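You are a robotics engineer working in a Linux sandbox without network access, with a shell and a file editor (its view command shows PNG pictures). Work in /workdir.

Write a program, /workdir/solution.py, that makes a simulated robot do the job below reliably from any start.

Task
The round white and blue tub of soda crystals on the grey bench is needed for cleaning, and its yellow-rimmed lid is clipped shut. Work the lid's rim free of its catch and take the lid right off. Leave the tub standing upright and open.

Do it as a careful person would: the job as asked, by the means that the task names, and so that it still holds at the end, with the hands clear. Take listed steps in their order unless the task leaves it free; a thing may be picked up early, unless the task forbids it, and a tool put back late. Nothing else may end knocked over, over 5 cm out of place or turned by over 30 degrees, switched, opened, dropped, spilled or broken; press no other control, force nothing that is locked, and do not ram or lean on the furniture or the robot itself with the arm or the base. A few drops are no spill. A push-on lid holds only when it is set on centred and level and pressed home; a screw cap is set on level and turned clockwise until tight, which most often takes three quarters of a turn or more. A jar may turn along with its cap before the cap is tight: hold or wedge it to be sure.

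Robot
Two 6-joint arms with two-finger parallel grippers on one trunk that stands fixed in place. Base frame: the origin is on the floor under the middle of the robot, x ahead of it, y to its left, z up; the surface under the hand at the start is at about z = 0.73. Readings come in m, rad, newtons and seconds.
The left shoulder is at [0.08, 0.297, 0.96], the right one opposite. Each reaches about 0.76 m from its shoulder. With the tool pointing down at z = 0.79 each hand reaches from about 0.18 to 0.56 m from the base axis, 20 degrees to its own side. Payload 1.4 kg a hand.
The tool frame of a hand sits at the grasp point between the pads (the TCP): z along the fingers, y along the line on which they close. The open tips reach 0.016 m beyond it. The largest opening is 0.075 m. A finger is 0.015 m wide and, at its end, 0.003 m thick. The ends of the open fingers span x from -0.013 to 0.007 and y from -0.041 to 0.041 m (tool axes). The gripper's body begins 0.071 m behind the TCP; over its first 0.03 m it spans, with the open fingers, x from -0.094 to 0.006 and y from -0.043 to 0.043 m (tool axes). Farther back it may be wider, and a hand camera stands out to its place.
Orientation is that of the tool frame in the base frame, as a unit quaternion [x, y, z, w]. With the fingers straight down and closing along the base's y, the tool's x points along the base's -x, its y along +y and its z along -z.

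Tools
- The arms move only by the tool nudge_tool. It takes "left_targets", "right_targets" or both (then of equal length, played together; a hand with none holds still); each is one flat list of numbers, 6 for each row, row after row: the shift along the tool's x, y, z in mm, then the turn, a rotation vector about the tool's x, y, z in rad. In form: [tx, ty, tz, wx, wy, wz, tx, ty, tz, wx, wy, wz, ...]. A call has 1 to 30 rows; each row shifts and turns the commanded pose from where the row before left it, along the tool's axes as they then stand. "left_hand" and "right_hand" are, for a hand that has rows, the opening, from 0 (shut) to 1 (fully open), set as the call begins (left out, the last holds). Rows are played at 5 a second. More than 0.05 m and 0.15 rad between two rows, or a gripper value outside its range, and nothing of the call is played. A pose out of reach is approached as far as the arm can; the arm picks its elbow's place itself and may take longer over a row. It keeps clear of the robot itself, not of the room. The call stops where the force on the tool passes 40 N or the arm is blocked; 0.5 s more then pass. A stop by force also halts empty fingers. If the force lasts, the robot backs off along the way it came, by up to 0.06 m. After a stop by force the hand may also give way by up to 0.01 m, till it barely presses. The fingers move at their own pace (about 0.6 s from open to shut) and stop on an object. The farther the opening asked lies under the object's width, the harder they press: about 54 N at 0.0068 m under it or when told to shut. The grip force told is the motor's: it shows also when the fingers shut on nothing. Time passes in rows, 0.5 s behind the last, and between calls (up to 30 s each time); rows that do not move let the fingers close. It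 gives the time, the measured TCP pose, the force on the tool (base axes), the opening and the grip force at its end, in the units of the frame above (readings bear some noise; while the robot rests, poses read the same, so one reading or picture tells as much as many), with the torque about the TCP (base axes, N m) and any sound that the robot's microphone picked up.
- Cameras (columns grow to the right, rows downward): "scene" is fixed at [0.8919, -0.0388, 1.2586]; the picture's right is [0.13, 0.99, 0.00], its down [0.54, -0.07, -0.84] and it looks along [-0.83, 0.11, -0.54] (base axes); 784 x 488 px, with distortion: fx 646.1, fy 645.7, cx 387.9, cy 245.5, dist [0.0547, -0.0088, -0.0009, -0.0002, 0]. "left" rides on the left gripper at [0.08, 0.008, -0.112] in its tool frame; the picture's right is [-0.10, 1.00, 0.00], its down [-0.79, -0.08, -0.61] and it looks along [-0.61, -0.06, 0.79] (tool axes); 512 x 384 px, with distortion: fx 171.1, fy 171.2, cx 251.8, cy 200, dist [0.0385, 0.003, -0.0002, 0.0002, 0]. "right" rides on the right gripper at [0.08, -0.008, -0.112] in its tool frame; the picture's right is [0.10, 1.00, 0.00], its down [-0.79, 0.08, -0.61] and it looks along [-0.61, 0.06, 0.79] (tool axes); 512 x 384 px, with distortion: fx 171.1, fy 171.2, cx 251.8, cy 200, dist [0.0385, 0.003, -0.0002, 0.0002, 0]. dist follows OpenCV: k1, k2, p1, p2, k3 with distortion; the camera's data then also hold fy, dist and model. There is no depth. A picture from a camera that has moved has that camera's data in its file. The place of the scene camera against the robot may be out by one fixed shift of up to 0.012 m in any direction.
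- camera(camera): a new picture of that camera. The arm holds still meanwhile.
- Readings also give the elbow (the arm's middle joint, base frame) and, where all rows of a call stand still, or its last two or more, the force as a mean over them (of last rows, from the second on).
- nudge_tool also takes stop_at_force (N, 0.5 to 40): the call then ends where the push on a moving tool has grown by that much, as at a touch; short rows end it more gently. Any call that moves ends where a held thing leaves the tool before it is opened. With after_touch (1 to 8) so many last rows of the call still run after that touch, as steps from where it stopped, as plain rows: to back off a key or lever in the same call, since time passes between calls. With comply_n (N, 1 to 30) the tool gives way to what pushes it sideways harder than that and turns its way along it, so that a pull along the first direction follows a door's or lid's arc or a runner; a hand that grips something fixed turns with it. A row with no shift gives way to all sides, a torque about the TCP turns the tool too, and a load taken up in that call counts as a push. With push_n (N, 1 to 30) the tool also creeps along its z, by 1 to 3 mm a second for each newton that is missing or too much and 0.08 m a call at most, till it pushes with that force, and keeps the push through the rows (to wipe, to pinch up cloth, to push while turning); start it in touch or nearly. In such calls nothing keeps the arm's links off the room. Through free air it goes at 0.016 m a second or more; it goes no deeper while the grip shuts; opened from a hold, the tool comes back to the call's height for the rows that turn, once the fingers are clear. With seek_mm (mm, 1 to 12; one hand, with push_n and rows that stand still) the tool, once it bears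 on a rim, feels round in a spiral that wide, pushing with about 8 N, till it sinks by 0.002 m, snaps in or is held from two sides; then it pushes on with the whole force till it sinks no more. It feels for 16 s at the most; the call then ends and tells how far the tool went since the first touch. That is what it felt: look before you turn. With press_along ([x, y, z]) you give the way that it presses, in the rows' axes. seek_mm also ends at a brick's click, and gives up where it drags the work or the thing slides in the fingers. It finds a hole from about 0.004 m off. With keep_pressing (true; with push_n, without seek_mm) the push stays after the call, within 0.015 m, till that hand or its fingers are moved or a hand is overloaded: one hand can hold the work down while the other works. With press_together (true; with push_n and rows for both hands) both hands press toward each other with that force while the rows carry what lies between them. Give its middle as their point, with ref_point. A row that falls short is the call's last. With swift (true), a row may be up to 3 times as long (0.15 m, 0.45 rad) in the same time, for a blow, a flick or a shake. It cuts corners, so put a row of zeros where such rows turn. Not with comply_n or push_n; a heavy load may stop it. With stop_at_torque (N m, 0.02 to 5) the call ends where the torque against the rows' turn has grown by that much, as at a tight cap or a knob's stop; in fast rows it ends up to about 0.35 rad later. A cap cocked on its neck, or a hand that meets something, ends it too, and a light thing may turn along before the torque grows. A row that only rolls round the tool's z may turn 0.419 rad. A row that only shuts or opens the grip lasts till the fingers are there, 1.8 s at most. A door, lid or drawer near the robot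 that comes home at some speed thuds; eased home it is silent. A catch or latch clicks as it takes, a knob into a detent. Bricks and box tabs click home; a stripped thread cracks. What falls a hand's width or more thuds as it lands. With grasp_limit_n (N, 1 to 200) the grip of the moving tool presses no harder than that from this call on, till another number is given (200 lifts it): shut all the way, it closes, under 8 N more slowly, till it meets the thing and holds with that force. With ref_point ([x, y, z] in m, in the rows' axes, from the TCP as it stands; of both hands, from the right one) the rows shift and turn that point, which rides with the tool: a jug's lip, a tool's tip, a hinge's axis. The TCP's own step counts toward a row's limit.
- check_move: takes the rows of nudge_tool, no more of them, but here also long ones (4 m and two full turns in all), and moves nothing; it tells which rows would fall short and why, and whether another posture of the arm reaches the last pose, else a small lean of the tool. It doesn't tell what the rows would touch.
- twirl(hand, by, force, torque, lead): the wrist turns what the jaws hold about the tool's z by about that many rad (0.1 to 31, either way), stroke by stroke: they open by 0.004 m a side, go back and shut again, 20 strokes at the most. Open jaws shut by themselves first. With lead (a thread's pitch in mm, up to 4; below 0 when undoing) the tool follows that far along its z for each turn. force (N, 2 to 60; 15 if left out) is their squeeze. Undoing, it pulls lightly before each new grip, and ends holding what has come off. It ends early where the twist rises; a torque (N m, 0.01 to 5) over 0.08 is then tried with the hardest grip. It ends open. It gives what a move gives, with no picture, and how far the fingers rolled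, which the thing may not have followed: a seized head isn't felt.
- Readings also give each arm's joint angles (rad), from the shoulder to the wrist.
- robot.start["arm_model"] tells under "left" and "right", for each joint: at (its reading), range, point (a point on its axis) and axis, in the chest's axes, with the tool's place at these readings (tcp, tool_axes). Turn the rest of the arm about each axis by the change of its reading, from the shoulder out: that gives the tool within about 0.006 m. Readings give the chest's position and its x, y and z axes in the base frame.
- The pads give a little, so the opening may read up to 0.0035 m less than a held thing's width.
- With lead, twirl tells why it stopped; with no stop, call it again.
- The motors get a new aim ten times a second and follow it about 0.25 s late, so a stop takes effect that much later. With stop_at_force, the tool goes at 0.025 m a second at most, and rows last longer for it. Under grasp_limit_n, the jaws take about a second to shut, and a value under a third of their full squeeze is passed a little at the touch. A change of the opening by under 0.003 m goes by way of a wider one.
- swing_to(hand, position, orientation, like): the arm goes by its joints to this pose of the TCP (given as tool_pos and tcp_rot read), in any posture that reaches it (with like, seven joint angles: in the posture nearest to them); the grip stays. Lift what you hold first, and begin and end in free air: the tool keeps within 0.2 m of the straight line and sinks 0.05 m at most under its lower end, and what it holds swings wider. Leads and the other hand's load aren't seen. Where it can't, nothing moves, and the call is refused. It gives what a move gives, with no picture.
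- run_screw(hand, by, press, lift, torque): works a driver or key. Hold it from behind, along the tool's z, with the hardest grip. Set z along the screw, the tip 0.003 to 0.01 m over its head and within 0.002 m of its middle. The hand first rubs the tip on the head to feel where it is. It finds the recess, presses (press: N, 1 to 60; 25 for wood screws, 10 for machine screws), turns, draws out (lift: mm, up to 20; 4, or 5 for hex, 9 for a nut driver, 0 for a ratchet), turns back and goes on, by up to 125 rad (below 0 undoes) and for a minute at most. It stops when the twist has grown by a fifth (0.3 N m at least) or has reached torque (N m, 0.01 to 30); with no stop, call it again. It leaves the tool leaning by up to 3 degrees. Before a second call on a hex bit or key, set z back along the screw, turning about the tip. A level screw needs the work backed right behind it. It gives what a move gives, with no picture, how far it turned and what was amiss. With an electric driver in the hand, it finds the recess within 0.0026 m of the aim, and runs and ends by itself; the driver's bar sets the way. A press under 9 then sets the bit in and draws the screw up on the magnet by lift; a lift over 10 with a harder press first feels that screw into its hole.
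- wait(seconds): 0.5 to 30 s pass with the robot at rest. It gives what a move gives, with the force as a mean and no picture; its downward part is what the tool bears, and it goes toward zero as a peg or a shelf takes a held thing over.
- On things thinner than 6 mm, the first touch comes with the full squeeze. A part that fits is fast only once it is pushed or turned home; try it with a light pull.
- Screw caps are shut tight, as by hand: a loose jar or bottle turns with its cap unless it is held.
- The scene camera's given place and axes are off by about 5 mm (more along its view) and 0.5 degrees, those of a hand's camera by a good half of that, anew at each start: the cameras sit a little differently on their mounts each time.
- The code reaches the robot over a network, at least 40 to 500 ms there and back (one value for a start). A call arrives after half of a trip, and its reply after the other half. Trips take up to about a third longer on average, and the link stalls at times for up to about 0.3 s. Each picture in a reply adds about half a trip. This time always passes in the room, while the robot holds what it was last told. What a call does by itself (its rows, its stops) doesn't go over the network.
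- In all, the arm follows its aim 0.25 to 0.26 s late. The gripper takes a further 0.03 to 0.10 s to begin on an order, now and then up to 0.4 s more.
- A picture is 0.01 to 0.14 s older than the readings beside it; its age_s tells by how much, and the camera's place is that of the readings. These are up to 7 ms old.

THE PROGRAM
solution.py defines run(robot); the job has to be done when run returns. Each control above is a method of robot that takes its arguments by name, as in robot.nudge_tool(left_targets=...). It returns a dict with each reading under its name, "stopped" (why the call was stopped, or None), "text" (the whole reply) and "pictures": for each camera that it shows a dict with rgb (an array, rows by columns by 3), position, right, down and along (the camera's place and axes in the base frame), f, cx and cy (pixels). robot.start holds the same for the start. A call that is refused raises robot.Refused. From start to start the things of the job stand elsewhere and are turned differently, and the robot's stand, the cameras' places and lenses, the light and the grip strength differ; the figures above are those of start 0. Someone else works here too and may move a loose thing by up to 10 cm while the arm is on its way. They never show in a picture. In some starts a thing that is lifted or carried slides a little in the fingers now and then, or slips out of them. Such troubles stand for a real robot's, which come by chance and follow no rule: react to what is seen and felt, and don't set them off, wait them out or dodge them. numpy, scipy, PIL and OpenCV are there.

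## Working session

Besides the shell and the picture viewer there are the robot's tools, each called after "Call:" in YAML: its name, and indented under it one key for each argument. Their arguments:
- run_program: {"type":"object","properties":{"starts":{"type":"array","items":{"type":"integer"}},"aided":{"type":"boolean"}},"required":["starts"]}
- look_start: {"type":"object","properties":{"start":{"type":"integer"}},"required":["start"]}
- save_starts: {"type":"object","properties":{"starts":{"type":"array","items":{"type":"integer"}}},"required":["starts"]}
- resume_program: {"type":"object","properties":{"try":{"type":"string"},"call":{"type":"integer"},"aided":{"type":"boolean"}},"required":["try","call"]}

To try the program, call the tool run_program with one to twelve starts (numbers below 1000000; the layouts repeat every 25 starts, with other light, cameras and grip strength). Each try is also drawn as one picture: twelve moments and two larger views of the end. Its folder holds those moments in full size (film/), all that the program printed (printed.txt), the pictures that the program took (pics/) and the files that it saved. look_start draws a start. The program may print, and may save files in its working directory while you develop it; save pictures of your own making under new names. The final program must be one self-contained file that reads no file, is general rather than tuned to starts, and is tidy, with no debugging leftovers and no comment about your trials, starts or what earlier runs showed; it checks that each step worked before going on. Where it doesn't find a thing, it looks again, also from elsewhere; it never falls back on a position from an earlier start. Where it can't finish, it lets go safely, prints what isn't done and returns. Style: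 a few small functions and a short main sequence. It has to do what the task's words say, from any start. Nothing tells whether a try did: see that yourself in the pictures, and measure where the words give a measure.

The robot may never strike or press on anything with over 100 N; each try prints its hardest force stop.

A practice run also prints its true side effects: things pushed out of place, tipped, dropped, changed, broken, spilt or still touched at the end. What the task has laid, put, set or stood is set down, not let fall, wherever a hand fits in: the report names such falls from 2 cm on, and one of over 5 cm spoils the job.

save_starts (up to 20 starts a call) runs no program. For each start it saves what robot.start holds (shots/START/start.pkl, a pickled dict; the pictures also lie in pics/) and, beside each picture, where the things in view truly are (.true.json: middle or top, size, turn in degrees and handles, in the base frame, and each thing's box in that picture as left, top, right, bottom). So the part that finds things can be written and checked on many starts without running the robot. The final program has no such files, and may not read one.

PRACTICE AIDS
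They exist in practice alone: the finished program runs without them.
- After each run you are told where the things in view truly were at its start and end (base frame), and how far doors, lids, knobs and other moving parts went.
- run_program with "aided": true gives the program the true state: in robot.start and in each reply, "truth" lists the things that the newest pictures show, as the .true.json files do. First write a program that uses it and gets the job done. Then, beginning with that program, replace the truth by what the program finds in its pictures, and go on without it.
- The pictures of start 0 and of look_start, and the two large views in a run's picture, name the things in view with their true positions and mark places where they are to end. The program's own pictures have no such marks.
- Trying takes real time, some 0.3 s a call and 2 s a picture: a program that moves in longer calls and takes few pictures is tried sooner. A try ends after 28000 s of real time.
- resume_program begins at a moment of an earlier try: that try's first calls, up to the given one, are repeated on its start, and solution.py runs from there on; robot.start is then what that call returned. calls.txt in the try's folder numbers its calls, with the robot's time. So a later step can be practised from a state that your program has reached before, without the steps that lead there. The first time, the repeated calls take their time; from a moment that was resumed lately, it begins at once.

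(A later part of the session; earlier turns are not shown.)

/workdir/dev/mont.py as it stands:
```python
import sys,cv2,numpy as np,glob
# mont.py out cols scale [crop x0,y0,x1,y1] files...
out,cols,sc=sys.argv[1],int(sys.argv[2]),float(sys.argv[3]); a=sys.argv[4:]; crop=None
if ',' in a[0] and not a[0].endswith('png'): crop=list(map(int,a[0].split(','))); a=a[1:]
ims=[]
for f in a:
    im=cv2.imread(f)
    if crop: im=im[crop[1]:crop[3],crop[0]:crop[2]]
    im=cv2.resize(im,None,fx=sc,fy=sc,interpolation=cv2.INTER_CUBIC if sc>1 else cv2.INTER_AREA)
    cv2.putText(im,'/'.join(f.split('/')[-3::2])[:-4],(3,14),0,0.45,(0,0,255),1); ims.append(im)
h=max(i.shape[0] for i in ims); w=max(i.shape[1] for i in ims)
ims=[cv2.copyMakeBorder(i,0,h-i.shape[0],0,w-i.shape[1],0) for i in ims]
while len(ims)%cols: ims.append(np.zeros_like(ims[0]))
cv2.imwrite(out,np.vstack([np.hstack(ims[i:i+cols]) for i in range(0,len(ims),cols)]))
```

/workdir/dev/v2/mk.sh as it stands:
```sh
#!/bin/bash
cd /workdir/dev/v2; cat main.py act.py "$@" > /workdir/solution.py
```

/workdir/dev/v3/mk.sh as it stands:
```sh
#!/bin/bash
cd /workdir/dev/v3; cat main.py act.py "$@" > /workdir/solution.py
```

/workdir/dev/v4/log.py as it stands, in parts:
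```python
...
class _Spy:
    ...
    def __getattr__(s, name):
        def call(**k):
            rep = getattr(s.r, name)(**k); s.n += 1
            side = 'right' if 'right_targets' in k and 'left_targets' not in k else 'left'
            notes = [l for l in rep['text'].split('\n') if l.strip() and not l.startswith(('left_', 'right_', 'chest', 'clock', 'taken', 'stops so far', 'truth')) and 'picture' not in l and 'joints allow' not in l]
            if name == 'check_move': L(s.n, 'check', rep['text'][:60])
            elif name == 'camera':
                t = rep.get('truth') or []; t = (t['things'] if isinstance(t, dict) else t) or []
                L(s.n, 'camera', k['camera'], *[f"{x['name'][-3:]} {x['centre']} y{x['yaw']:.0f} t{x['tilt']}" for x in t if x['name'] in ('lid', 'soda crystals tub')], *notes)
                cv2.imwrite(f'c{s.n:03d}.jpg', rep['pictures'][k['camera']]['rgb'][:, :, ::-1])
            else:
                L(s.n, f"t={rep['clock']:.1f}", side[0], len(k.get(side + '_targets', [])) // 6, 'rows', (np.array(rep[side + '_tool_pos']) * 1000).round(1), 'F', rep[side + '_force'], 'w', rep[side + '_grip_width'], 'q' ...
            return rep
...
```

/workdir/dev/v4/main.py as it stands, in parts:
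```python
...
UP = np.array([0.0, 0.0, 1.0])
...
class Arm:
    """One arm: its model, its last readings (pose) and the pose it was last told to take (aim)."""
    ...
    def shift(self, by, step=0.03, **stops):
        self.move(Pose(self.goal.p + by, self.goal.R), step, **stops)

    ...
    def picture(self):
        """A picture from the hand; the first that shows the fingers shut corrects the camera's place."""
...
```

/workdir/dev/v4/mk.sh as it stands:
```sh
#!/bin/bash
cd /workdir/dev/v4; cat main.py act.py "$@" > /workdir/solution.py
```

Call:
run_program:
  starts: [304,311,316,307]
  aided: true

```text
start 304: the program ran to its end; ended at 84 s after 52 calls; force stops 0; side effects: none; picture: runs/035_start304/film.png
truly, at the start (base frame, m): soda crystals tub middle [0.611, 0.055, 0.784], turned 127.0 degrees; aluminium blank middle [0.452, -0.314, 0.771], turned -135.0 degrees; light switch middle [0.405, -0.483, 0.782], turned to 60.0 degrees (shut 0.0, open 60.0); aluminium blank middle [0.512, -0.254, 0.771], turned -135.0 degrees; blank rack middle [0.5, -0.302, 0.741], turned -135.0 degrees; vice switch middle [0.356, -0.533, 0.782], turned to 0.0 degrees (shut 0.0, open 60.0); aluminium blank middle [0.548, -0.29, 0.771], turned -135.0 degrees; main switch middle [0.455, -0.537, 0.795], turned to 90.0 degrees (shut 0.0, open 90.0); program switch middle [0.303, -0.586, 0.782], turned to 0.0 degrees (shut 0.0, open 60.0); lid middle [0.611, 0.055, 0.836], turned 127.0 degrees; table button middle [0.253, -0.637, 0.775], slid to -0.0 (shut 0.0, open 0.004)
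truly, at the end (base frame, m): soda crystals tub middle [0.615, 0.051, 0.784], turned 125.0 degrees; light switch middle [0.405, -0.483, 0.782], turned to 60.0 degrees (shut 0.0, open 60.0); vice switch middle [0.356, -0.533, 0.782], turned to 0.0 degrees (shut 0.0, open 60.0); aluminium blank middle [0.452, -0.314, 0.771], turned -135.0 degrees; program switch middle [0.303, -0.586, 0.782], turned to 0.0 degrees (shut 0.0, open 60.0); main switch middle [0.455, -0.537, 0.795], turned to 90.0 degrees (shut 0.0, open 90.0); table button middle [0.253, -0.637, 0.775], slid to -0.0 (shut 0.0, open 0.004); blank rack middle [0.5, -0.302, 0.741], turned -135.0 degrees; lid middle [0.509, -0.097, 0.735], turned 135.0 degrees; aluminium blank middle [0.512, -0.254, 0.771], turned -135.0 degrees; aluminium blank middle [0.548, -0.29, 0.771], turned -135.0 degrees; reset button middle [0.221, -0.669, 0.775], slid to -0.0 (shut 0.0, open 0.004); stop button middle [0.189, -0.701, 0.775], slid to -0.0 (shut 0.0, open 0.004); milled heart middle [0.716, -0.087, 0.743], turned -131.0 degrees; milled heart middle [0.669, -0.134, 0.743], turned -138.0 degrees; parts tray middle [0.67, -0.132, 0.739], turned -134.0 degrees
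truly, parts that move: light switch turns from 0 (shut) to 60 (open) degrees: 60 at the start, 60 to 60 on the way, 60 at the end; vice switch turns from 0 (shut) to 60 (open) degrees: 0 at the start, 0 to 0 on the way, 0 at the end; main switch turns from 0 (shut) to 90 (open) degrees: 90 at the start, 90 to 90 on the way, 90 at the end; program switch turns from 0 (shut) to 60 (open) degrees: 0 at the start, 0 to 0 on the way, 0 at the end; table button slides from 0 (shut) to 4 (open) mm: -0 at the start, -0 to -0 on the way, -0 at the end; reset button slides from 0 (shut) to 4 (open) mm: -0 at the start, -0 to -0 on the way, -0 at the end; stop button slides from 0 (shut) to 4 (open) mm: -0 at the start, -0 to -0 on the way, -0 at the end
The tub stands open and its lid lies on the bench.

start 311: the program ran to its end; ended at 105 s after 65 calls; force stops 0; side effects: none; picture: runs/035_start311/film.png
truly, at the start (base frame, m): soda crystals tub middle [0.556, -0.004, 0.784], turned -76.0 degrees; aluminium blank middle [0.451, -0.314, 0.771], turned -135.0 degrees; aluminium blank middle [0.512, -0.253, 0.771], turned -135.0 degrees; blank rack middle [0.499, -0.301, 0.741], turned -135.0 degrees; aluminium blank middle [0.547, -0.289, 0.771], turned -135.0 degrees; light switch middle [0.405, -0.483, 0.782], turned to 60.0 degrees (shut 0.0, open 60.0); lid middle [0.556, -0.004, 0.836], turned -76.0 degrees; main switch middle [0.455, -0.537, 0.795], turned to 90.0 degrees (shut 0.0, open 90.0); vice switch middle [0.356, -0.533, 0.782], turned to 0.0 degrees (shut 0.0, open 60.0); program switch middle [0.303, -0.586, 0.782], turned to 0.0 degrees (shut 0.0, open 60.0); milled heart middle [0.668, -0.134, 0.743], turned -138.0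 degrees; parts tray middle [0.669, -0.132, 0.739], turned -134.0 degrees; table button middle [0.253, -0.637, 0.775], slid to -0.0 (shut 0.0, open 0.004); reset button middle [0.221, -0.669, 0.775], slid to -0.0 (shut 0.0, open 0.004)
truly, at the end (base frame, m): soda crystals tub middle [0.561, -0.013, 0.784], turned -77.0 degrees; light switch middle [0.405, -0.483, 0.782], turned to 60.0 degrees (shut 0.0, open 60.0); vice switch middle [0.356, -0.533, 0.782], turned to 0.0 degrees (shut 0.0, open 60.0); program switch middle [0.303, -0.586, 0.782], turned to 0.0 degrees (shut 0.0, open 60.0); main switch middle [0.455, -0.537, 0.795], turned to 90.0 degrees (shut 0.0, open 90.0); aluminium blank middle [0.451, -0.314, 0.771], turned -135.0 degrees; table button middle [0.253, -0.637, 0.775], slid to -0.0 (shut 0.0, open 0.004); blank rack middle [0.499, -0.301, 0.741], turned -135.0 degrees; aluminium blank middle [0.512, -0.253, 0.771], turned -135.0 degrees; aluminium blank middle [0.547, -0.289, 0.771], turned -135.0 degrees; reset button middle [0.221, -0.669, 0.775], slid to -0.0 (shut 0.0, open 0.004); stop button middle [0.189, -0.701, 0.775], slid to -0.0 (shut 0.0, open 0.004); start button middle [0.157, -0.733, 0.775], slid to -0.0 (shut 0.0, open 0.004); emergency stop middle [0.211, -0.779, 0.807], slid to 0.0 (shut 0.0, open 0.008)
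truly, parts that move: light switch turns from 0 (shut) to 60 (open) degrees: 60 at the start, 60 to 60 on the way, 60 at the end; main switch turns from 0 (shut) to 90 (open) degrees: 90 at the start, 90 to 90 on the way, 90 at the end; vice switch turns from 0 (shut) to 60 (open) degrees: 0 at the start, 0 to 0 on the way, 0 at the end; program switch turns from 0 (shut) to 60 (open) degrees: 0 at the start, 0 to 0 on the way, 0 at the end; table button slides from 0 (shut) to 4 (open) mm: -0 at the start, -0 to -0 on the way, -0 at the end; reset button slides from 0 (shut) to 4 (open) mm: -0 at the start, -0 to -0 on the way, -0 at the end; start button slides from 0 (shut) to 4 (open) mm: -0 at the start, -0 to -0 on the way, -0 at the end; emergency stop slides from 0 (shut) to 8 (open) mm: 0 at the start, 0 to 0 on the way, 0 at the end
Not done: no lid is seen on the tub

start 316: the program ran to its end; ended at 87 s after 52 calls; force stops 0; side effects: none; picture: runs/035_start316/film.png
truly, at the start (base frame, m): soda crystals tub middle [0.496, 0.03, 0.784], turned -169.0 degrees; aluminium blank middle [0.495, -0.297, 0.771], turned -135.0 degrees; light switch middle [0.37, -0.448, 0.782], turned to 60.0 degrees (shut 0.0, open 60.0); aluminium blank middle [0.555, -0.237, 0.771], turned -135.0 degrees; main switch middle [0.42, -0.502, 0.795], turned to 90.0 degrees (shut 0.0, open 90.0); blank rack middle [0.542, -0.285, 0.741], turned -135.0 degrees; lid middle [0.496, 0.03, 0.836], turned -169.0 degrees; aluminium blank middle [0.59, -0.273, 0.771], turned -135.0 degrees; vice switch middle [0.32, -0.497, 0.782], turned to 0.0 degrees (shut 0.0, open 60.0); parts tray middle [0.712, -0.115, 0.739], turned -134.0 degrees
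truly, at the end (base frame, m): soda crystals tub middle [0.498, 0.021, 0.784], turned -170.0 degrees; light switch middle [0.37, -0.448, 0.782], turned to 60.0 degrees (shut 0.0, open 60.0); vice switch middle [0.32, -0.497, 0.782], turned to 0.0 degrees (shut 0.0, open 60.0); main switch middle [0.42, -0.502, 0.795], turned to 90.0 degrees (shut 0.0, open 90.0); program switch middle [0.267, -0.55, 0.782], turned to 0.0 degrees (shut 0.0, open 60.0); table button middle [0.217, -0.602, 0.775], slid to -0.0 (shut 0.0, open 0.004); aluminium blank middle [0.495, -0.297, 0.771], turned -135.0 degrees; reset button middle [0.186, -0.634, 0.775], slid to -0.0 (shut 0.0, open 0.004); lid middle [0.413, -0.146, 0.735], turned -138.0 degrees; blank rack middle [0.542, -0.285, 0.741], turned -135.0 degrees; stop button middle [0.154, -0.666, 0.775], slid to -0.0 (shut 0.0, open 0.004); aluminium blank middle [0.555, -0.237, 0.771], turned -135.0 degrees; aluminium blank middle [0.59, -0.273, 0.771], turned -135.0 degrees; emergency stop middle [0.175, -0.744, 0.807], slid to 0.0 (shut 0.0, open 0.008); start button middle [0.122, -0.697, 0.775], slid to -0.0 (shut 0.0, open 0.004)
truly, parts that move: light switch turns from 0 (shut) to 60 (open) degrees: 60 at the start, 60 to 60 on the way, 60 at the end; main switch turns from 0 (shut) to 90 (open) degrees: 90 at the start, 90 to 90 on the way, 90 at the end; vice switch turns from 0 (shut) to 60 (open) degrees: 0 at the start, 0 to 0 on the way, 0 at the end; program switch turns from 0 (shut) to 60 (open) degrees: 0 at the start, 0 to 0 on the way, 0 at the end; table button slides from 0 (shut) to 4 (open) mm: -0 at the start, -0 to -0 on the way, -0 at the end; reset button slides from 0 (shut) to 4 (open) mm: -0 at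 the start, -0 to -0 on the way, -0 at the end; stop button slides from 0 (shut) to 4 (open) mm: -0 at the start, -0 to -0 on the way, -0 at the end; emergency stop slides from 0 (shut) to 8 (open) mm: 0 at the start, 0 to 0 on the way, 0 at the end
The tub stands open and its lid lies on the bench.

start 307: the program ran to its end; ended at 85 s after 52 calls; force stops 0; side effects: none; picture: runs/035_start307/film.png
truly, at the start (base frame, m): soda crystals tub middle [0.552, -0.095, 0.784], turned -51.0 degrees; light switch middle [0.37, -0.448, 0.782], turned to 60.0 degrees (shut 0.0, open 60.0); aluminium blank middle [0.525, -0.387, 0.771], turned -135.0 degrees; main switch middle [0.42, -0.502, 0.795], turned to 90.0 degrees (shut 0.0, open 90.0); aluminium blank middle [0.585, -0.327, 0.771], turned -135.0 degrees; vice switch middle [0.32, -0.497, 0.782], turned to 0.0 degrees (shut 0.0, open 60.0); blank rack middle [0.573, -0.375, 0.741], turned -135.0 degrees; lid middle [0.552, -0.095, 0.836], turned -51.0 degrees; aluminium blank middle [0.62, -0.362, 0.771], turned -135.0 degrees; program switch middle [0.267, -0.55, 0.782], turned to 0.0 degrees (shut 0.0, open 60.0); milled heart middle [0.742, -0.207, 0.743], turned -138.0 degrees; parts tray middle [0.742, -0.205, 0.739], turned -134.0 degrees
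truly, at the end (base frame, m): soda crystals tub middle [0.556, -0.105, 0.784], turned -54.0 degrees; light switch middle [0.37, -0.448, 0.782], turned to 60.0 degrees (shut 0.0, open 60.0); vice switch middle [0.32, -0.497, 0.782], turned to 0.0 degrees (shut 0.0, open 60.0); main switch middle [0.42, -0.502, 0.795], turned to 90.0 degrees (shut 0.0, open 90.0); program switch middle [0.267, -0.55, 0.782], turned to 0.0 degrees (shut 0.0, open 60.0); lid middle [0.396, -0.164, 0.735], turned -39.0 degrees; table button middle [0.217, -0.602, 0.775], slid to -0.0 (shut 0.0, open 0.004); aluminium blank middle [0.525, -0.387, 0.771], turned -135.0 degrees; reset button middle [0.186, -0.634, 0.775], slid to -0.0 (shut 0.0, open 0.004); aluminium blank middle [0.585, -0.327, 0.771], turned -135.0 degrees; blank rack middle [0.573, -0.375, 0.741], turned -135.0 degrees; stop button middle [0.154, -0.666, 0.775], slid to -0.0 (shut 0.0, open 0.004); aluminium blank middle [0.62, -0.362, 0.771], turned -135.0 degrees; emergency stop middle [0.175, -0.744, 0.807], slid to 0.0 (shut 0.0, open 0.008); start button middle [0.122, -0.697, 0.775], slid to -0.0 (shut 0.0, open 0.004); milled heart middle [0.742, -0.207, 0.743], turned -138.0 degrees
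truly, parts that move: light switch turns from 0 (shut) to 60 (open) degrees: 60 at the start, 60 to 60 on the way, 60 at the end; main switch turns from 0 (shut) to 90 (open) degrees: 90 at the start, 90 to 90 on the way, 90 at the end; vice switch turns from 0 (shut) to 60 (open) degrees: 0 at the start, 0 to 0 on the way, 0 at the end; program switch turns from 0 (shut) to 60 (open) degrees: 0 at the start, 0 to 0 on the way, 0 at the end; table button slides from 0 (shut) to 4 (open) mm: -0 at the start, -0 to -0 on the way, -0 at the end; reset button slides from 0 (shut) to 4 (open) mm: -0 at the start, -0 to -0 on the way, -0 at the end; stop button slides from 0 (shut) to 4 (open) mm: -0 at the start, -0 to -0 on the way, -0 at the end; emergency stop slides from 0 (shut) to 8 (open) mm: 0 at the start, 0 to 0 on the way, 0 at the end
The tub stands open and its lid lies on the bench.
```

```bash
cd /workdir; python3 dev/sum.py 035; grep -c leant runs/035*/log.txt; sed -n '36,100p' runs/035_start311/log.txt | cut -c1-250
```

```text
== 035_start304
F.86 locate=Lid([608.5 60.8 836. ; 
 PRY F.79 g35.1/b18.9/s.83 g7.9/b23.5/s.69 | F.66 g32.2/b10.2/s.96 g7.9/b12.0/s.97 | <19:heard: pop> choose_spot=[505. -98. 730.]; 
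 PINCH F.81 g35.4/b0.3/s.96 g9.1/b-0.2/s.96 | take_lid=Lid([603.7 58. 837. ; [42:z0.749 t14] [44:z0.747 t12] [46:z0.735 t0] [50:z0.735 t0] F.92 lid_lies_on_bench=True; [52:z0.735 t0] tub_stands_open=True;
== 035_start307
F.77 locate=Lid([556.4 -98.2 836. ; 
 PRY F.75 g27.2/b17.8/s.82 g8.3/b23.3/s.76 | F.50 g29.2/b13.9/s.92 g8.7/b14.2/s.98 | <19:heard: pop> choose_spot=[ 404.9 -158.8 730. ]; 
 PINCH F.60 g34.6/b-2.1/s.97 g10.1/b1.7/s.97 | take_lid=Lid([564.6 -99.1 836.4; [42:z0.752 t17] [44:z0.75 t15] [46:z0.738 t3] [50:z0.735 t0] F.89 lid_lies_on_bench=True; [52:z0.735 t0] tub_stands_open=True;
== 035_start311
F.79 locate=Lid([559. -6.3 836. ; 
 PRY F.79 g31.3/b18.7/s.80 g8.5/b23.1/s.77 | F.71 g32.6/b11.1/s.93 g8.1/b12.7/s.96 | <19:heard: pop> choose_spot=[ 455.3 -159.4 730. ]; 
 PINCH F.78 g31.1/b1.4/s.97 g8.6/b0.6/s.97 | take_lid=None; [42:z0.785 t125] F- [44:z0.785 t125] F- lid_lies_on_bench=False; F- [49:z0.785 t125] F- [52:z0.785 t125] F- [55:z0.785 t125] F- [58:z0.785 t125] F- [61:z0.785 t125] F- [64:z0.785 t125] F-
== 035_start316
F.78 locate=Lid([505.2 13. 836. ; 
 PRY F.78 g32.1/b19.8/s.83 g7.4/b22.2/s.68 | F.56 g33.6/b12.9/s.97 g9.6/b15.0/s.95 | <19:heard: pop> choose_spot=[ 402.2 -152.1 730. ]; 
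 PINCH F.66 g33.5/b3.7/s.96 g6.8/b2.1/s.96 | take_lid=Lid([484.3 22.6 844.4; [42:z0.756 t21] <43:left hand out of reach, approached as far as the arm can: row 1 (row 1: the arm can't take that pose from this> [44:z0.753 t18] [46:z0.737 t2] [50:z0.735 t0] F.97 lid_lies_on_bench=True; [52:z0.735 t0] tub_stands_open=True;
runs/035_start304/log.txt:0
runs/035_start307/log.txt:0
runs/035_start311/log.txt:0
runs/035_start316/log.txt:0
23 t=34.8 r 4 rows [ 552.2 -109.1  826.6] F [4.4, 1.8, -1.3] w 0.0 q [0.08 0.96 1.47 0.09 0.66 0.76]
24 t=36.2 r 4 rows [ 551.9 -109.8  917.2] F [2.3, 0.3, -2.3] w 0.0 q [0.08 0.78 1.39 0.34 0.65 0.75]
25 t=39.6 r 14 rows [ 306.8 -403.8 1007. ] F [3.5, -0.7, 3.0] w 0.0 q [-0.4  -0.01  1.71  1.26  1.57  0.01]
  unclip -> (<<run_path>.Arm object at 0x7fea3489cc20> Lid([551.3 -15.4 846.1] [0. 0.] 0.96))
26 t=43.9 l 18 rows [ 349.9  114.  1006.9] F [-0.8, 1.8, -3.4] w 0.0 q [0.57 0.29 1.37 1.3  1.58 0.  ]
27 camera left tub [0.556, -0.005, 0.784] y-77 t0 lid [0.556, -0.005, 0.837] y-76 t0
28 check every row is in reach
29 check every row is in reach
  choose_spot -> [ 455.3 -159.4  730. ]
  pinch_stance -> St(in -53 sl -11 p 0 c 0 -1)
30 t=48.1 l 16 rows [525.5 100.4 909.8] F [1.2, -0.5, 1.1] w 0.034 q [ 0.07  0.89  1.94 -1.25  0.54  1.56]
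31 camera left tub [0.556, -0.005, 0.784] y-77 t0 lid [0.556, -0.005, 0.837] y-76 t0
  find_lid -> Lid([560.3 -11.4 846.6] [-0.051 -0.003] 0.78)
32 t=49.8 l 4 rows [510.9  73.7 844.6] F [-4.1, 1.3, 5.3] w 0.034 q [ 0.14  1.11  1.91 -1.47  0.6   1.55]
33 camera left tub [0.556, -0.005, 0.784] y-77 t0 lid [0.556, -0.005, 0.837] y-76 t0
  geo gap 31.1 below 1.4 slant 5 lead -0.02 pitch 1.0 score 0.97
34 t=52.3 l 5 rows [515.3  50.6 846.4] F [-3.2, 1.8, 3.9] w 0.034 q [ 0.19  1.13  1.86 -1.47  0.65  1.54]
35 camera left tub [0.556, -0.005, 0.784] y-77 t0 lid [0.556, -0.005, 0.837] y-76 t0
  geo gap 8.6 below 0.6 slant 11 lead -0.01 pitch 0.4 score 0.97
  close_in -> Lid([554.  -16.6 850.2] [-0.078  0.004] 0.97)
36 t=54.7 l 4 rows [522.5  41.5 847.1] F [-4.5, 2.2, 3.5] w 0.034 q [ 0.21  1.14  1.82 -1.44  0.67  1.55]
37 t=56.1 l 3 rows [522.9  41.7 845.7] F [-3.3, 2.3, 1.0] w 0.0085 q [ 0.21  1.15  1.81 -1.45  0.67  1.56]
38 t=58.9 l 11 rows [522.8  38.7 927.9] F [5.3, -0.8, -3.9] w 0.0 q [ 0.21  0.87  1.91 -1.27  0.67  1.55]
39 t=60.3 l 3 rows [522.9  38.7 928.2] F [3.5, 0.0, -2.9] w 0.034 q [ 0.21  0.87  1.91 -1.27  0.67  1.54]
40 t=61.7 l 4 rows [505.   68.2 926.9] F [3.4, -0.9, -2.5] w 0.034 q [ 0.15  0.83  2.03 -1.33  0.61  1.55]
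  take_lid -> None
41 t=65.7 l 17 rows [388.  -77.6 994.8] F [-5.4, 5.6, -3.6] w 0.0 q [ 0.86  0.89  0.48  1.4   1.57 -0.  ]
42 camera left tub [0.561, -0.013, 0.784] y-77 t0 lid [0.601, -0.098, 0.785] y138 t125
  find_lid -> None
43 t=67.7 l 4 rows [ 321.5   -6.3 1006.8] F [5.5, -6.9, 3.2] w 0.0 q [0.86 0.57 0.96 1.44 1.57 0.  ]
44 camera left tub [0.561, -0.013, 0.784] y-77 t0 lid [0.601, -0.098, 0.785] y138 t125
  find_lid -> None
  lid_lies_on_bench -> False
45 t=70.6 l 9 rows [ 323.7  234.  1005.9] F [3.2, -1.8, 2.1] w 0.0 q [ 0.25  0.    1.7   1.25  1.57 -0.  ]
46 t=71.4 r 1 rows [ 306.2 -404.  1004.7] F [-1.4, 2.3, -0.2] w 0.0 q [-0.4  -0.    1.71  1.26  1.57  0.  ]
47 camera scene tub [0.561, -0.013, 0.784] y-77 t0
  find_lid -> None
48 t=74.1 l 7 rows [ 480.1  104.  1003. ] F [-2.4, 1.5, -2.5] w 0.0 q [0.44 0.81 0.58 1.48 1.57 0.  ]
49 camera left tub [0.561, -0.013, 0.784] y-77 t0 lid [0.601, -0.098, 0.785] y138 t125
  find_lid -> None
50 t=76.5 l 7 rows [ 323.6  234.6 1006.9] F [5.1, -2.4, 3.4] w 0.0 q [ 0.25  0.    1.7   1.26  1.57 -0.  ]
51 t=79.7 r 13 rows [495.9 -97.6 997.5] F [5.7, 2.6, 1.0] w 0.0 q [0.44 0.91 0.42 1.51 1.57 0.  ]
52 camera right tub [0.561, -0.013, 0.784] y-77 t0 lid [0.601, -0.098, 0.785] y138 t125
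  find_lid -> None
53 t=83.4 r 13 rows [ 308.2 -406.1 1007.8] F [4.8, -1.4, 3.1] w 0.0 q [-0.4  -0.    1.7   1.26  1.57 -0.  ]
54 t=85.5 l 7 rows [ 371.7   37.2 1003.2] F [-3.7, 3.9, -2.8] w 0.0 q [0.7  0.6  0.93 1.45 1.57 0.  ]
55 camera left tub [0.561, -0.013, 0.784] y-77 t0 lid [0.601, -0.098, 0.785] y138 t125
  find_lid -> None
56 t=87.8 l 7 rows [ 323.4  233.5 1006.5] F [4.5, -1.7, 3.2] w 0.0 q [ 0.25  0.    1.7   1.26  1.58 -0.  ]
57 t=91.1 r 13 rows [ 370.5  -37.3 1003.1] F [-7.2, -7.8, -5.6] w 0.0 q [0.7  0.6  0.94 1.44 1.57 0.  ]
58 camera right tub [0.561, -0.013, 0.784] y-77 t0 lid [0.601, -0.098, 0.785] y138 t125
  find_lid -> None
59 t=94.8 r 13 rows [ 306.1 -408.1 1007.8] F [5.0, -1.0, 2.5] w 0.0 q [-0.41  0.    1.7   1.27  1.58 -0.01]
60 t=96.8 l 7 rows [ 507.4  186.4 1002.3] F [-9.6, 2.7, -6.3] w 0.0 q [ 0.25  0.8   0.6   1.48  1.57 -0.  ]
61 camera left tub [0.561, -0.013, 0.784] y-77 t0 lid [0.601, -0.098, 0.785] y138 t125
  find_lid -> None
62 t=99.1 l 7 rows [ 321.   233.3 1007.1] F [3.8, -1.9, 2.6] w 0.0 q [ 0.25 -0.    1.71  1.26  1.57  0.  ]
63 t=101.7 r 9 rows [ 509.7 -258.2 1000.8] F [10.5, 0.9, 3.9] w 0.0 q [0.09 0.8  0.61 1.51 1.57 0.  ]
64 camera right tub [0.561, -0.013, 0.784] y-77 t0 lid [0.601, -0.098, 0.785] y138 t125
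  find_lid -> None
65 t=104.5 r 9 rows [ 307.6 -407.5 1006. ] F [3.7, -0.6, 2.7] w 0.0 q [-0.4  -0.    1.71  1.26  1.58 -0.01]
```

View /workdir/runs/035_start311/film.png

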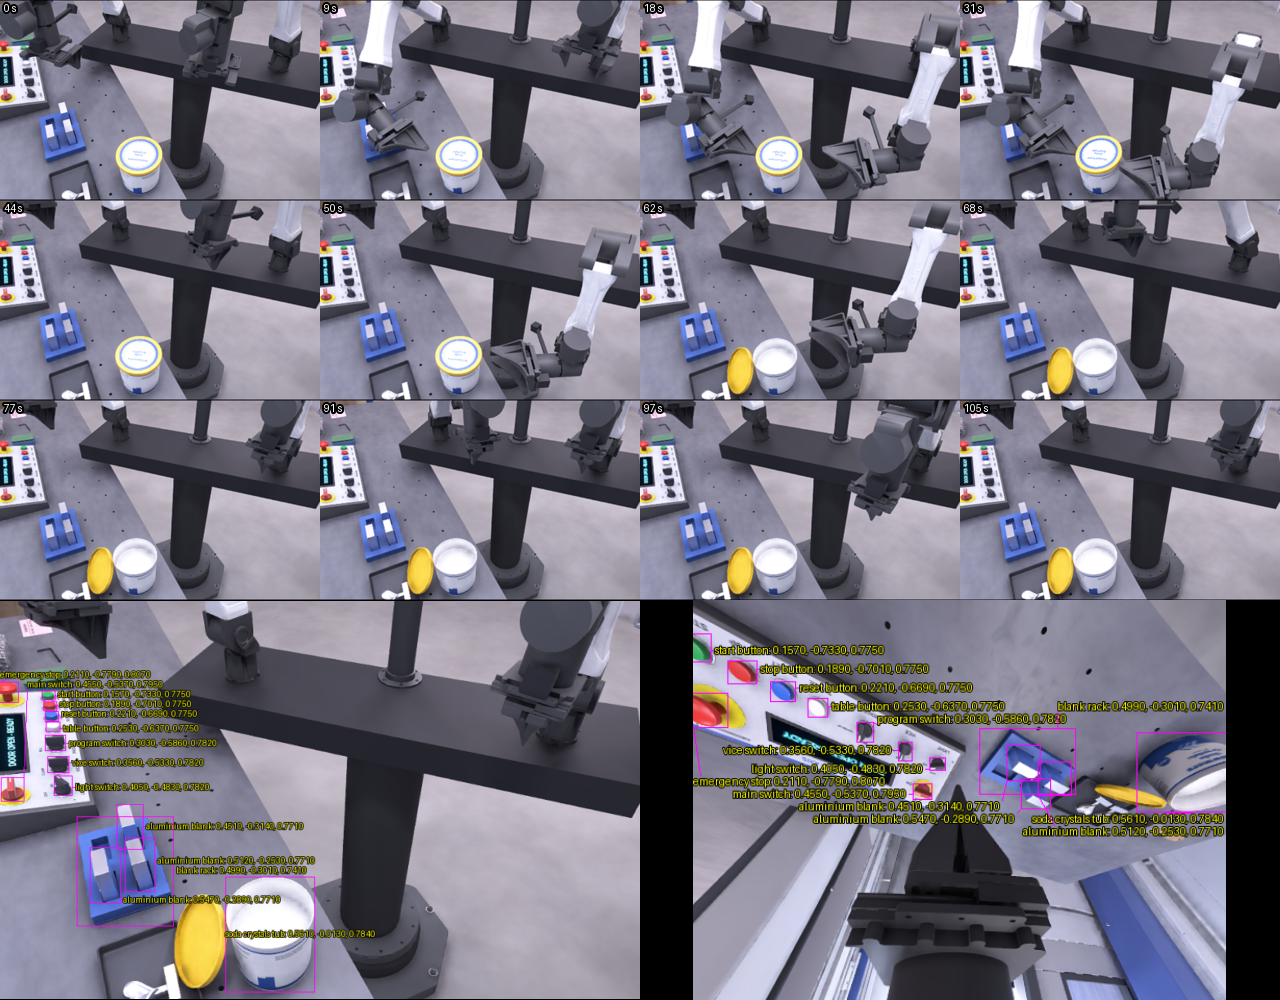

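```bash
cd /workdir; cat > dev/v4/x4.py <<'E'

def run(robot):
    robot = _Spy(robot)
    sounds = []
    left = Arm(robot, "left", sounds)
    print(robot.start['text'])
    left.picture()
    for i in range(8):
        left.shift(0.01 * UP, 0.008)
        left.picture()
E
dev/v4/mk.sh log.py x4.py; sed -n 35,40p runs/035_start311/calls.txt
```

```text
35 52.4 s camera
36 54.7 s nudge_tool
37 56.1 s nudge_tool
38 58.9 s nudge_tool
39 60.3 s nudge_tool
40 61.7 s nudge_tool
```

Call:
resume_program:
  try: "035_start311"
  call: 37
  aided: true

```text
start 311: the program ran to its end; ended at 66 s after 17 calls; force stops 0; side effects: soda tub/cap is still touched; picture: runs/036_start311/film.png
truly, at the start (base frame, m): soda crystals tub middle [0.556, -0.004, 0.784], turned -76.0 degrees; aluminium blank middle [0.451, -0.314, 0.771], turned -135.0 degrees; aluminium blank middle [0.512, -0.253, 0.771], turned -135.0 degrees; blank rack middle [0.499, -0.301, 0.741], turned -135.0 degrees; aluminium blank middle [0.547, -0.289, 0.771], turned -135.0 degrees; light switch middle [0.405, -0.483, 0.782], turned to 60.0 degrees (shut 0.0, open 60.0); lid middle [0.556, -0.004, 0.836], turned -76.0 degrees; main switch middle [0.455, -0.537, 0.795], turned to 90.0 degrees (shut 0.0, open 90.0); vice switch middle [0.356, -0.533, 0.782], turned to 0.0 degrees (shut 0.0, open 60.0); program switch middle [0.303, -0.586, 0.782], turned to 0.0 degrees (shut 0.0, open 60.0); milled heart middle [0.668, -0.134, 0.743], turned -138.0 degrees; parts tray middle [0.669, -0.132, 0.739], turned -134.0 degrees; table button middle [0.253, -0.637, 0.775], slid to -0.0 (shut 0.0, open 0.004); reset button middle [0.221, -0.669, 0.775], slid to -0.0 (shut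 0.0, open 0.004)
truly, at the end (base frame, m): soda crystals tub middle [0.561, -0.013, 0.784], turned -77.0 degrees; lid middle [0.562, -0.014, 0.897], turned -77.0 degrees; light switch middle [0.405, -0.483, 0.782], turned to 60.0 degrees (shut 0.0, open 60.0); vice switch middle [0.356, -0.533, 0.782], turned to 0.0 degrees (shut 0.0, open 60.0); milled heart middle [0.668, -0.134, 0.743], turned -138.0 degrees; milled heart middle [0.715, -0.087, 0.743], turned -131.0 degrees; parts tray middle [0.669, -0.132, 0.739], turned -134.0 degrees; program switch middle [0.303, -0.586, 0.782], turned to 0.0 degrees (shut 0.0, open 60.0); aluminium blank middle [0.451, -0.314, 0.771], turned -135.0 degrees; main switch middle [0.455, -0.537, 0.795], turned to 90.0 degrees (shut 0.0, open 90.0); table button middle [0.253, -0.637, 0.775], slid to -0.0 (shut 0.0, open 0.004); aluminium blank middle [0.512, -0.253, 0.771], turned -135.0 degrees; blank rack middle [0.499, -0.301, 0.741], turned -135.0 degrees; chip brush middle [0.846, 0.074, 0.738], turned -131.0 degrees; aluminium blank middle [0.547, -0.289, 0.771], turned -135.0 degrees; reset button middle [0.221, -0.669, 0.775], slid to -0.0 (shut 0.0, open 0.004)
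truly, parts that move: light switch turns from 0 (shut) to 60 (open) degrees: 60 at the start, 60 to 60 on the way, 60 at the end; main switch turns from 0 (shut) to 90 (open) degrees: 90 at the start, 90 to 90 on the way, 90 at the end; vice switch turns from 0 (shut) to 60 (open) degrees: 0 at the start, 0 to 0 on the way, 0 at the end; program switch turns from 0 (shut) to 60 (open) degrees: 0 at the start, 0 to 0 on the way, 0 at the end; table button slides from 0 (shut) to 4 (open) mm: -0 at the start, -0 to -0 on the way, -0 at the end; reset button slides from 0 (shut) to 4 (open) mm: -0 at the start, -0 to -0 on the way, -0 at the end; start button slides from 0 (shut) to 4 (open) mm: -0 at the start, -0 to -0 on the way, -0 at the end; emergency stop slides from 0 (shut) to 8 (open) mm: 0 at the start, 0 to 0 on the way, 0 at the end
clock: 56.1
left_tool_pos: [0.5229, 0.0416, 0.8455]
left_tcp_rot: [0.137, -0.68, 0.696, -0.186]
left_force: [-3.4, 2.2, 1.9]
left_mean force: [-3.05, 2.13, 3.06]
left_moment: [0.03, -0.07, -0.07]
left_grip_width: 0.0085
left_grasp_force: 56.6
left_joint angles: [0.208, 1.15, 0.0, 1.812, -1.452, 0.668, 1.557]
left_elbow: [0.3149, 0.2458, 1.0682]
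right_tool_pos: [0.3063, -0.4037, 1.0067]
right_tcp_rot: [0.201, 0.976, -0.019, 0.086]
right_force: [3.0, -0.4, 1.8]
right_mean force: [2.65, -0.62, 1.12]
right_moment: [0.02, -0.05, -0.01]
right_grip_width: 0.0
right_grasp_force: 39.4
right_joint angles: [-0.398, -0.009, 0.0, 1.712, 1.262, 1.574, 0.009]
right_elbow: [0.0762, -0.307, 1.2243]
left joints allow a turn about the tool's z of: [2.094, -0.349]
chest position: [0.0001, -0.0001, 0.96]
chest axes: [[1.0, 0.0, 0.0], [0.0, 1.0, 0.0], [0.0, 0.0, 1.0]]
```

```bash
cd /workdir; cut -c1-220 runs/036_start311/log.txt; python3 dev/mont.py /tmp/m.png 5 1.3 150,40,390,260 runs/035_start311/c035.jpg runs/036_start311/c0*.jpg
```

```text
1 camera left tub [0.561, -0.012, 0.784] y-77 t0 lid [0.561, -0.012, 0.841] y-77 t5
2 t=57.2 l 2 rows [523.3  41.6 850.4] F [3.5, 0.5, -5.8] w 0.0085 q [ 0.21  1.13  1.82 -1.42  0.67  1.56]
3 camera left tub [0.561, -0.013, 0.784] y-77 t0 lid [0.561, -0.012, 0.844] y-77 t4
4 t=58.4 l 2 rows [522.6  39.4 861. ] F [3.0, -0.7, -3.5] w 0.0081 q [ 0.21  1.09  1.84 -1.41  0.67  1.56]
5 camera left tub [0.561, -0.013, 0.784] y-77 t0 lid [0.56, -0.015, 0.854] y-77 t3
6 t=59.6 l 2 rows [522.8  39.9 870.9] F [3.3, 0.2, -3.2] w 0.0085 q [ 0.21  1.06  1.86 -1.39  0.67  1.56]
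7 camera left tub [0.561, -0.013, 0.784] y-77 t0 lid [0.561, -0.014, 0.849] y-77 t12
8 t=60.7 l 2 rows [523.9  40.7 882. ] F [5.2, -1.1, -5.8] w 0.0085 q [ 0.21  1.02  1.87 -1.37  0.67  1.56]
9 camera left tub [0.561, -0.013, 0.784] y-77 t0 lid [0.561, -0.014, 0.857] y-77 t15
10 t=61.9 l 2 rows [522.2  40.  891.5] F [2.7, -0.4, -3.9] w 0.0085 q [ 0.21  0.99  1.88 -1.35  0.67  1.56]
11 camera left tub [0.561, -0.013, 0.784] y-77 t0 lid [0.56, -0.014, 0.867] y-77 t15
12 t=63.1 l 2 rows [523.5  39.4 901.6] F [3.8, -0.5, -4.3] w 0.0085 q [ 0.21  0.96  1.89 -1.32  0.67  1.56]
13 camera left tub [0.561, -0.013, 0.784] y-77 t0 lid [0.561, -0.014, 0.877] y-77 t15
14 t=64.2 l 2 rows [522.7  39.2 911.1] F [3.6, -0.2, -3.4] w 0.0085 q [ 0.21  0.92  1.9  -1.31  0.67  1.56]
15 camera left tub [0.561, -0.013, 0.784] y-77 t0 lid [0.56, -0.014, 0.886] y-77 t15
16 t=65.4 l 2 rows [524.4  39.2 922.1] F [3.3, 0.3, -3.4] w 0.0085 q [ 0.21  0.89  1.9  -1.28  0.67  1.56]
17 camera left tub [0.561, -0.013, 0.784] y-77 t0 lid [0.562, -0.014, 0.897] y-77 t15
```

View /tmp/m.png

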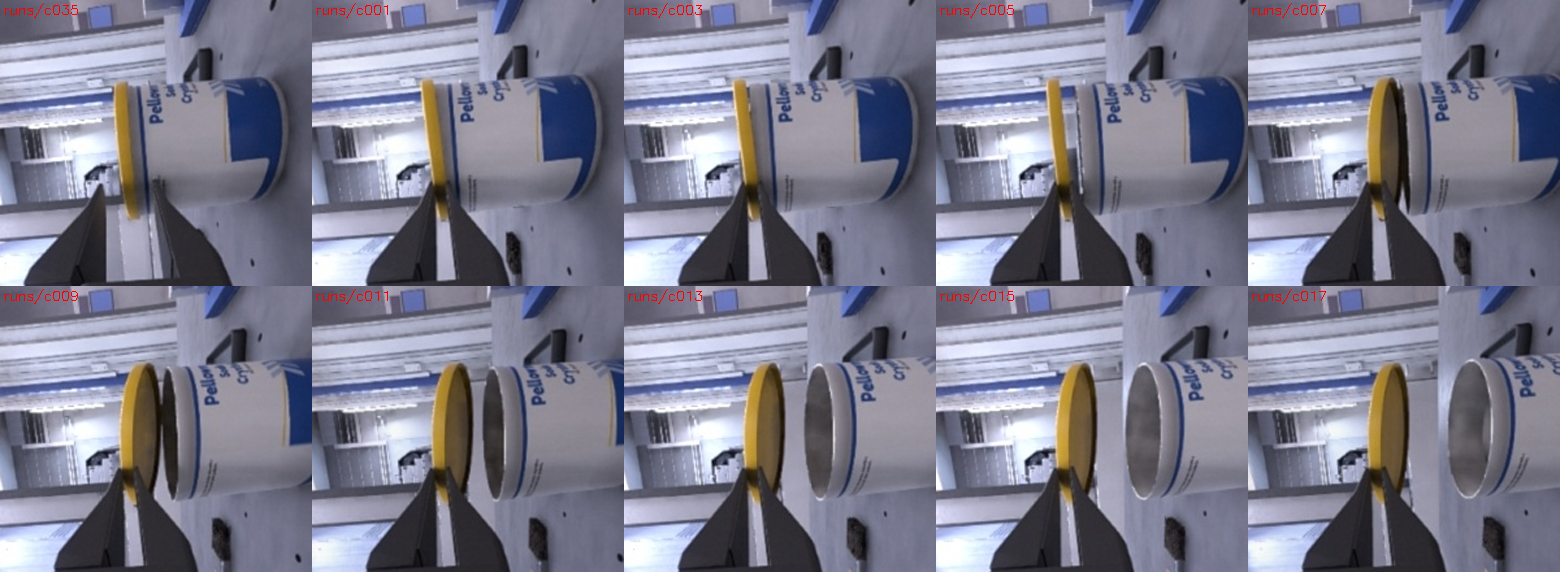

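```bash
cd /workdir; sed -i "s/'w', rep\[side + '_grip_width'\],/'w', rep[side + '_grip_width'], rep[side + '_grasp_force'],/" dev/v4/log.py; cat > dev/v4/x4.py <<'E'

def run(robot):
    robot = _Spy(robot)
    sounds = []
    left = Arm(robot, "left", sounds)
    left.picture()
    for i in range(14):
        left.shift(0.004 * UP, 0.008)
        left.picture()
E
dev/v4/mk.sh log.py x4.py; grep -n -B3 take_lid runs/035_start304/log.txt | cut -c1-120
```

```text
56-36 t=58.5 l 4 rows [564.3 111.  836.1] F [-3.6, 2.1, 2.7] w 0.034 q [ 0.06  1.18  1.77 -1.39  0.68  1.6 ]
57-37 t=59.9 l 3 rows [564.4 110.5 835.4] F [-3.9, 2.1, 2.1] w 0.0084 q [ 0.06  1.18  1.76 -1.39  0.68  1.61]
58-38 t=62.8 l 11 rows [565.9 107.7 915.1] F [3.9, 0.0, -2.0] w 0.0084 q [ 0.07  0.92  1.86 -1.22  0.69  1.6 ]
59:  take_lid -> Lid([603.7  58.  837. ] [0.007 0.017] 0.96)
```

Call:
resume_program:
  try: "035_start311"
  call: 37
  aided: true

```text
start 311: the program ran to its end; ended at 70 s after 29 calls; force stops 0; side effects: soda tub/cap is still touched; picture: runs/037_start311/film.png
truly, at the start (base frame, m): soda crystals tub middle [0.556, -0.004, 0.784], turned -76.0 degrees; aluminium blank middle [0.451, -0.314, 0.771], turned -135.0 degrees; aluminium blank middle [0.512, -0.253, 0.771], turned -135.0 degrees; blank rack middle [0.499, -0.301, 0.741], turned -135.0 degrees; aluminium blank middle [0.547, -0.289, 0.771], turned -135.0 degrees; light switch middle [0.405, -0.483, 0.782], turned to 60.0 degrees (shut 0.0, open 60.0); lid middle [0.556, -0.004, 0.836], turned -76.0 degrees; main switch middle [0.455, -0.537, 0.795], turned to 90.0 degrees (shut 0.0, open 90.0); vice switch middle [0.356, -0.533, 0.782], turned to 0.0 degrees (shut 0.0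, open 60.0); program switch middle [0.303, -0.586, 0.782], turned to 0.0 degrees (shut 0.0, open 60.0); milled heart middle [0.668, -0.134, 0.743], turned -138.0 degrees; parts tray middle [0.669, -0.132, 0.739], turned -134.0 degrees; table button middle [0.253, -0.637, 0.775], slid to -0.0 (shut 0.0, open 0.004); reset button middle [0.221, -0.669, 0.775], slid to -0.0 (shut 0.0, open 0.004)
truly, at the end (base frame, m): soda crystals tub middle [0.561, -0.013, 0.784], turned -77.0 degrees; lid middle [0.56, -0.014, 0.891], turned -77.0 degrees; light switch middle [0.405, -0.483, 0.782], turned to 60.0 degrees (shut 0.0, open 60.0); vice switch middle [0.356, -0.533, 0.782], turned to 0.0 degrees (shut 0.0, open 60.0); milled heart middle [0.668, -0.134, 0.743], turned -138.0 degrees; milled heart middle [0.715, -0.087, 0.743], turned -131.0 degrees; parts tray middle [0.669, -0.132, 0.739], turned -134.0 degrees; program switch middle [0.303, -0.586, 0.782], turned to 0.0 degrees (shut 0.0, open 60.0); aluminium blank middle [0.451, -0.314, 0.771], turned -135.0 degrees; main switch middle [0.455, -0.537, 0.795], turned to 90.0 degrees (shut 0.0, open 90.0); aluminium blank middle [0.512, -0.253, 0.771], turned -135.0 degrees; table button middle [0.253, -0.637, 0.775], slid to -0.0 (shut 0.0, open 0.004); blank rack middle [0.499, -0.301, 0.741], turned -135.0 degrees; chip brush middle [0.846, 0.074, 0.738], turned -131.0 degrees; aluminium blank middle [0.547, -0.289, 0.771], turned -135.0 degrees; reset button middle [0.221, -0.669, 0.775], slid to -0.0 (shut 0.0, open 0.004)
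truly, parts that move: light switch turns from 0 (shut) to 60 (open) degrees: 60 at the start, 60 to 60 on the way, 60 at the end; main switch turns from 0 (shut) to 90 (open) degrees: 90 at the start, 90 to 90 on the way, 90 at the end; vice switch turns from 0 (shut) to 60 (open) degrees: 0 at the start, 0 to 0 on the way, 0 at the end; program switch turns from 0 (shut) to 60 (open) degrees: 0 at the start, 0 to 0 on the way, 0 at the end; table button slides from 0 (shut) to 4 (open) mm: -0 at the start, -0 to -0 on the way, -0 at the end; reset button slides from 0 (shut) to 4 (open) mm: -0 at the start, -0 to -0 on the way, -0 at the end
```

Call:
resume_program:
  try: "035_start304"
  call: 37
  aided: true

```text
start 304: the program ran to its end; ended at 77 s after 29 calls; force stops 0; side effects: soda tub/cap is still touched; picture: runs/038_start304/film.png
truly, at the start (base frame, m): soda crystals tub middle [0.611, 0.055, 0.784], turned 127.0 degrees; aluminium blank middle [0.452, -0.314, 0.771], turned -135.0 degrees; light switch middle [0.405, -0.483, 0.782], turned to 60.0 degrees (shut 0.0, open 60.0); aluminium blank middle [0.512, -0.254, 0.771], turned -135.0 degrees; blank rack middle [0.5, -0.302, 0.741], turned -135.0 degrees; vice switch middle [0.356, -0.533, 0.782], turned to 0.0 degrees (shut 0.0, open 60.0); aluminium blank middle [0.548, -0.29, 0.771], turned -135.0 degrees; main switch middle [0.455, -0.537, 0.795], turned to 90.0 degrees (shut 0.0, open 90.0); program switch middle [0.303, -0.586, 0.782], turned to 0.0 degrees (shut 0.0, open 60.0); lid middle [0.611, 0.055, 0.836], turned 127.0 degrees; table button middle [0.253, -0.637, 0.775], slid to -0.0 (shut 0.0, open 0.004)
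truly, at the end (base frame, m): soda crystals tub middle [0.614, 0.051, 0.784], turned 125.0 degrees; lid middle [0.615, 0.05, 0.891], turned 124.0 degrees; light switch middle [0.405, -0.483, 0.782], turned to 60.0 degrees (shut 0.0, open 60.0); vice switch middle [0.356, -0.533, 0.782], turned to 0.0 degrees (shut 0.0, open 60.0); milled heart middle [0.716, -0.087, 0.743], turned -131.0 degrees; aluminium blank middle [0.452, -0.314, 0.771], turned -135.0 degrees; program switch middle [0.303, -0.586, 0.782], turned to 0.0 degrees (shut 0.0, open 60.0); main switch middle [0.455, -0.537, 0.795], turned to 90.0 degrees (shut 0.0, open 90.0); milled heart middle [0.669, -0.134, 0.743], turned -138.0 degrees; parts tray middle [0.67, -0.132, 0.739], turned -134.0 degrees; chip brush middle [0.846, 0.073, 0.738], turned -131.0 degrees; table button middle [0.253, -0.637, 0.775], slid to -0.0 (shut 0.0, open 0.004); blank rack middle [0.5, -0.302, 0.741], turned -135.0 degrees; aluminium blank middle [0.512, -0.254, 0.771], turned -135.0 degrees; aluminium blank middle [0.548, -0.29, 0.771], turned -135.0 degrees; reset button middle [0.221, -0.669, 0.775], slid to -0.0 (shut 0.0, open 0.004)
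truly, parts that move: light switch turns from 0 (shut) to 60 (open) degrees: 60 at the start, 60 to 60 on the way, 60 at the end; vice switch turns from 0 (shut) to 60 (open) degrees: 0 at the start, 0 to 0 on the way, 0 at the end; main switch turns from 0 (shut) to 90 (open) degrees: 90 at the start, 90 to 90 on the way, 90 at the end; program switch turns from 0 (shut) to 60 (open) degrees: 0 at the start, 0 to 0 on the way, 0 at the end; table button slides from 0 (shut) to 4 (open) mm: -0 at the start, -0 to -0 on the way, -0 at the end; reset button slides from 0 (shut) to 4 (open) mm: -0 at the start, -0 to -0 on the way, -0 at the end
```

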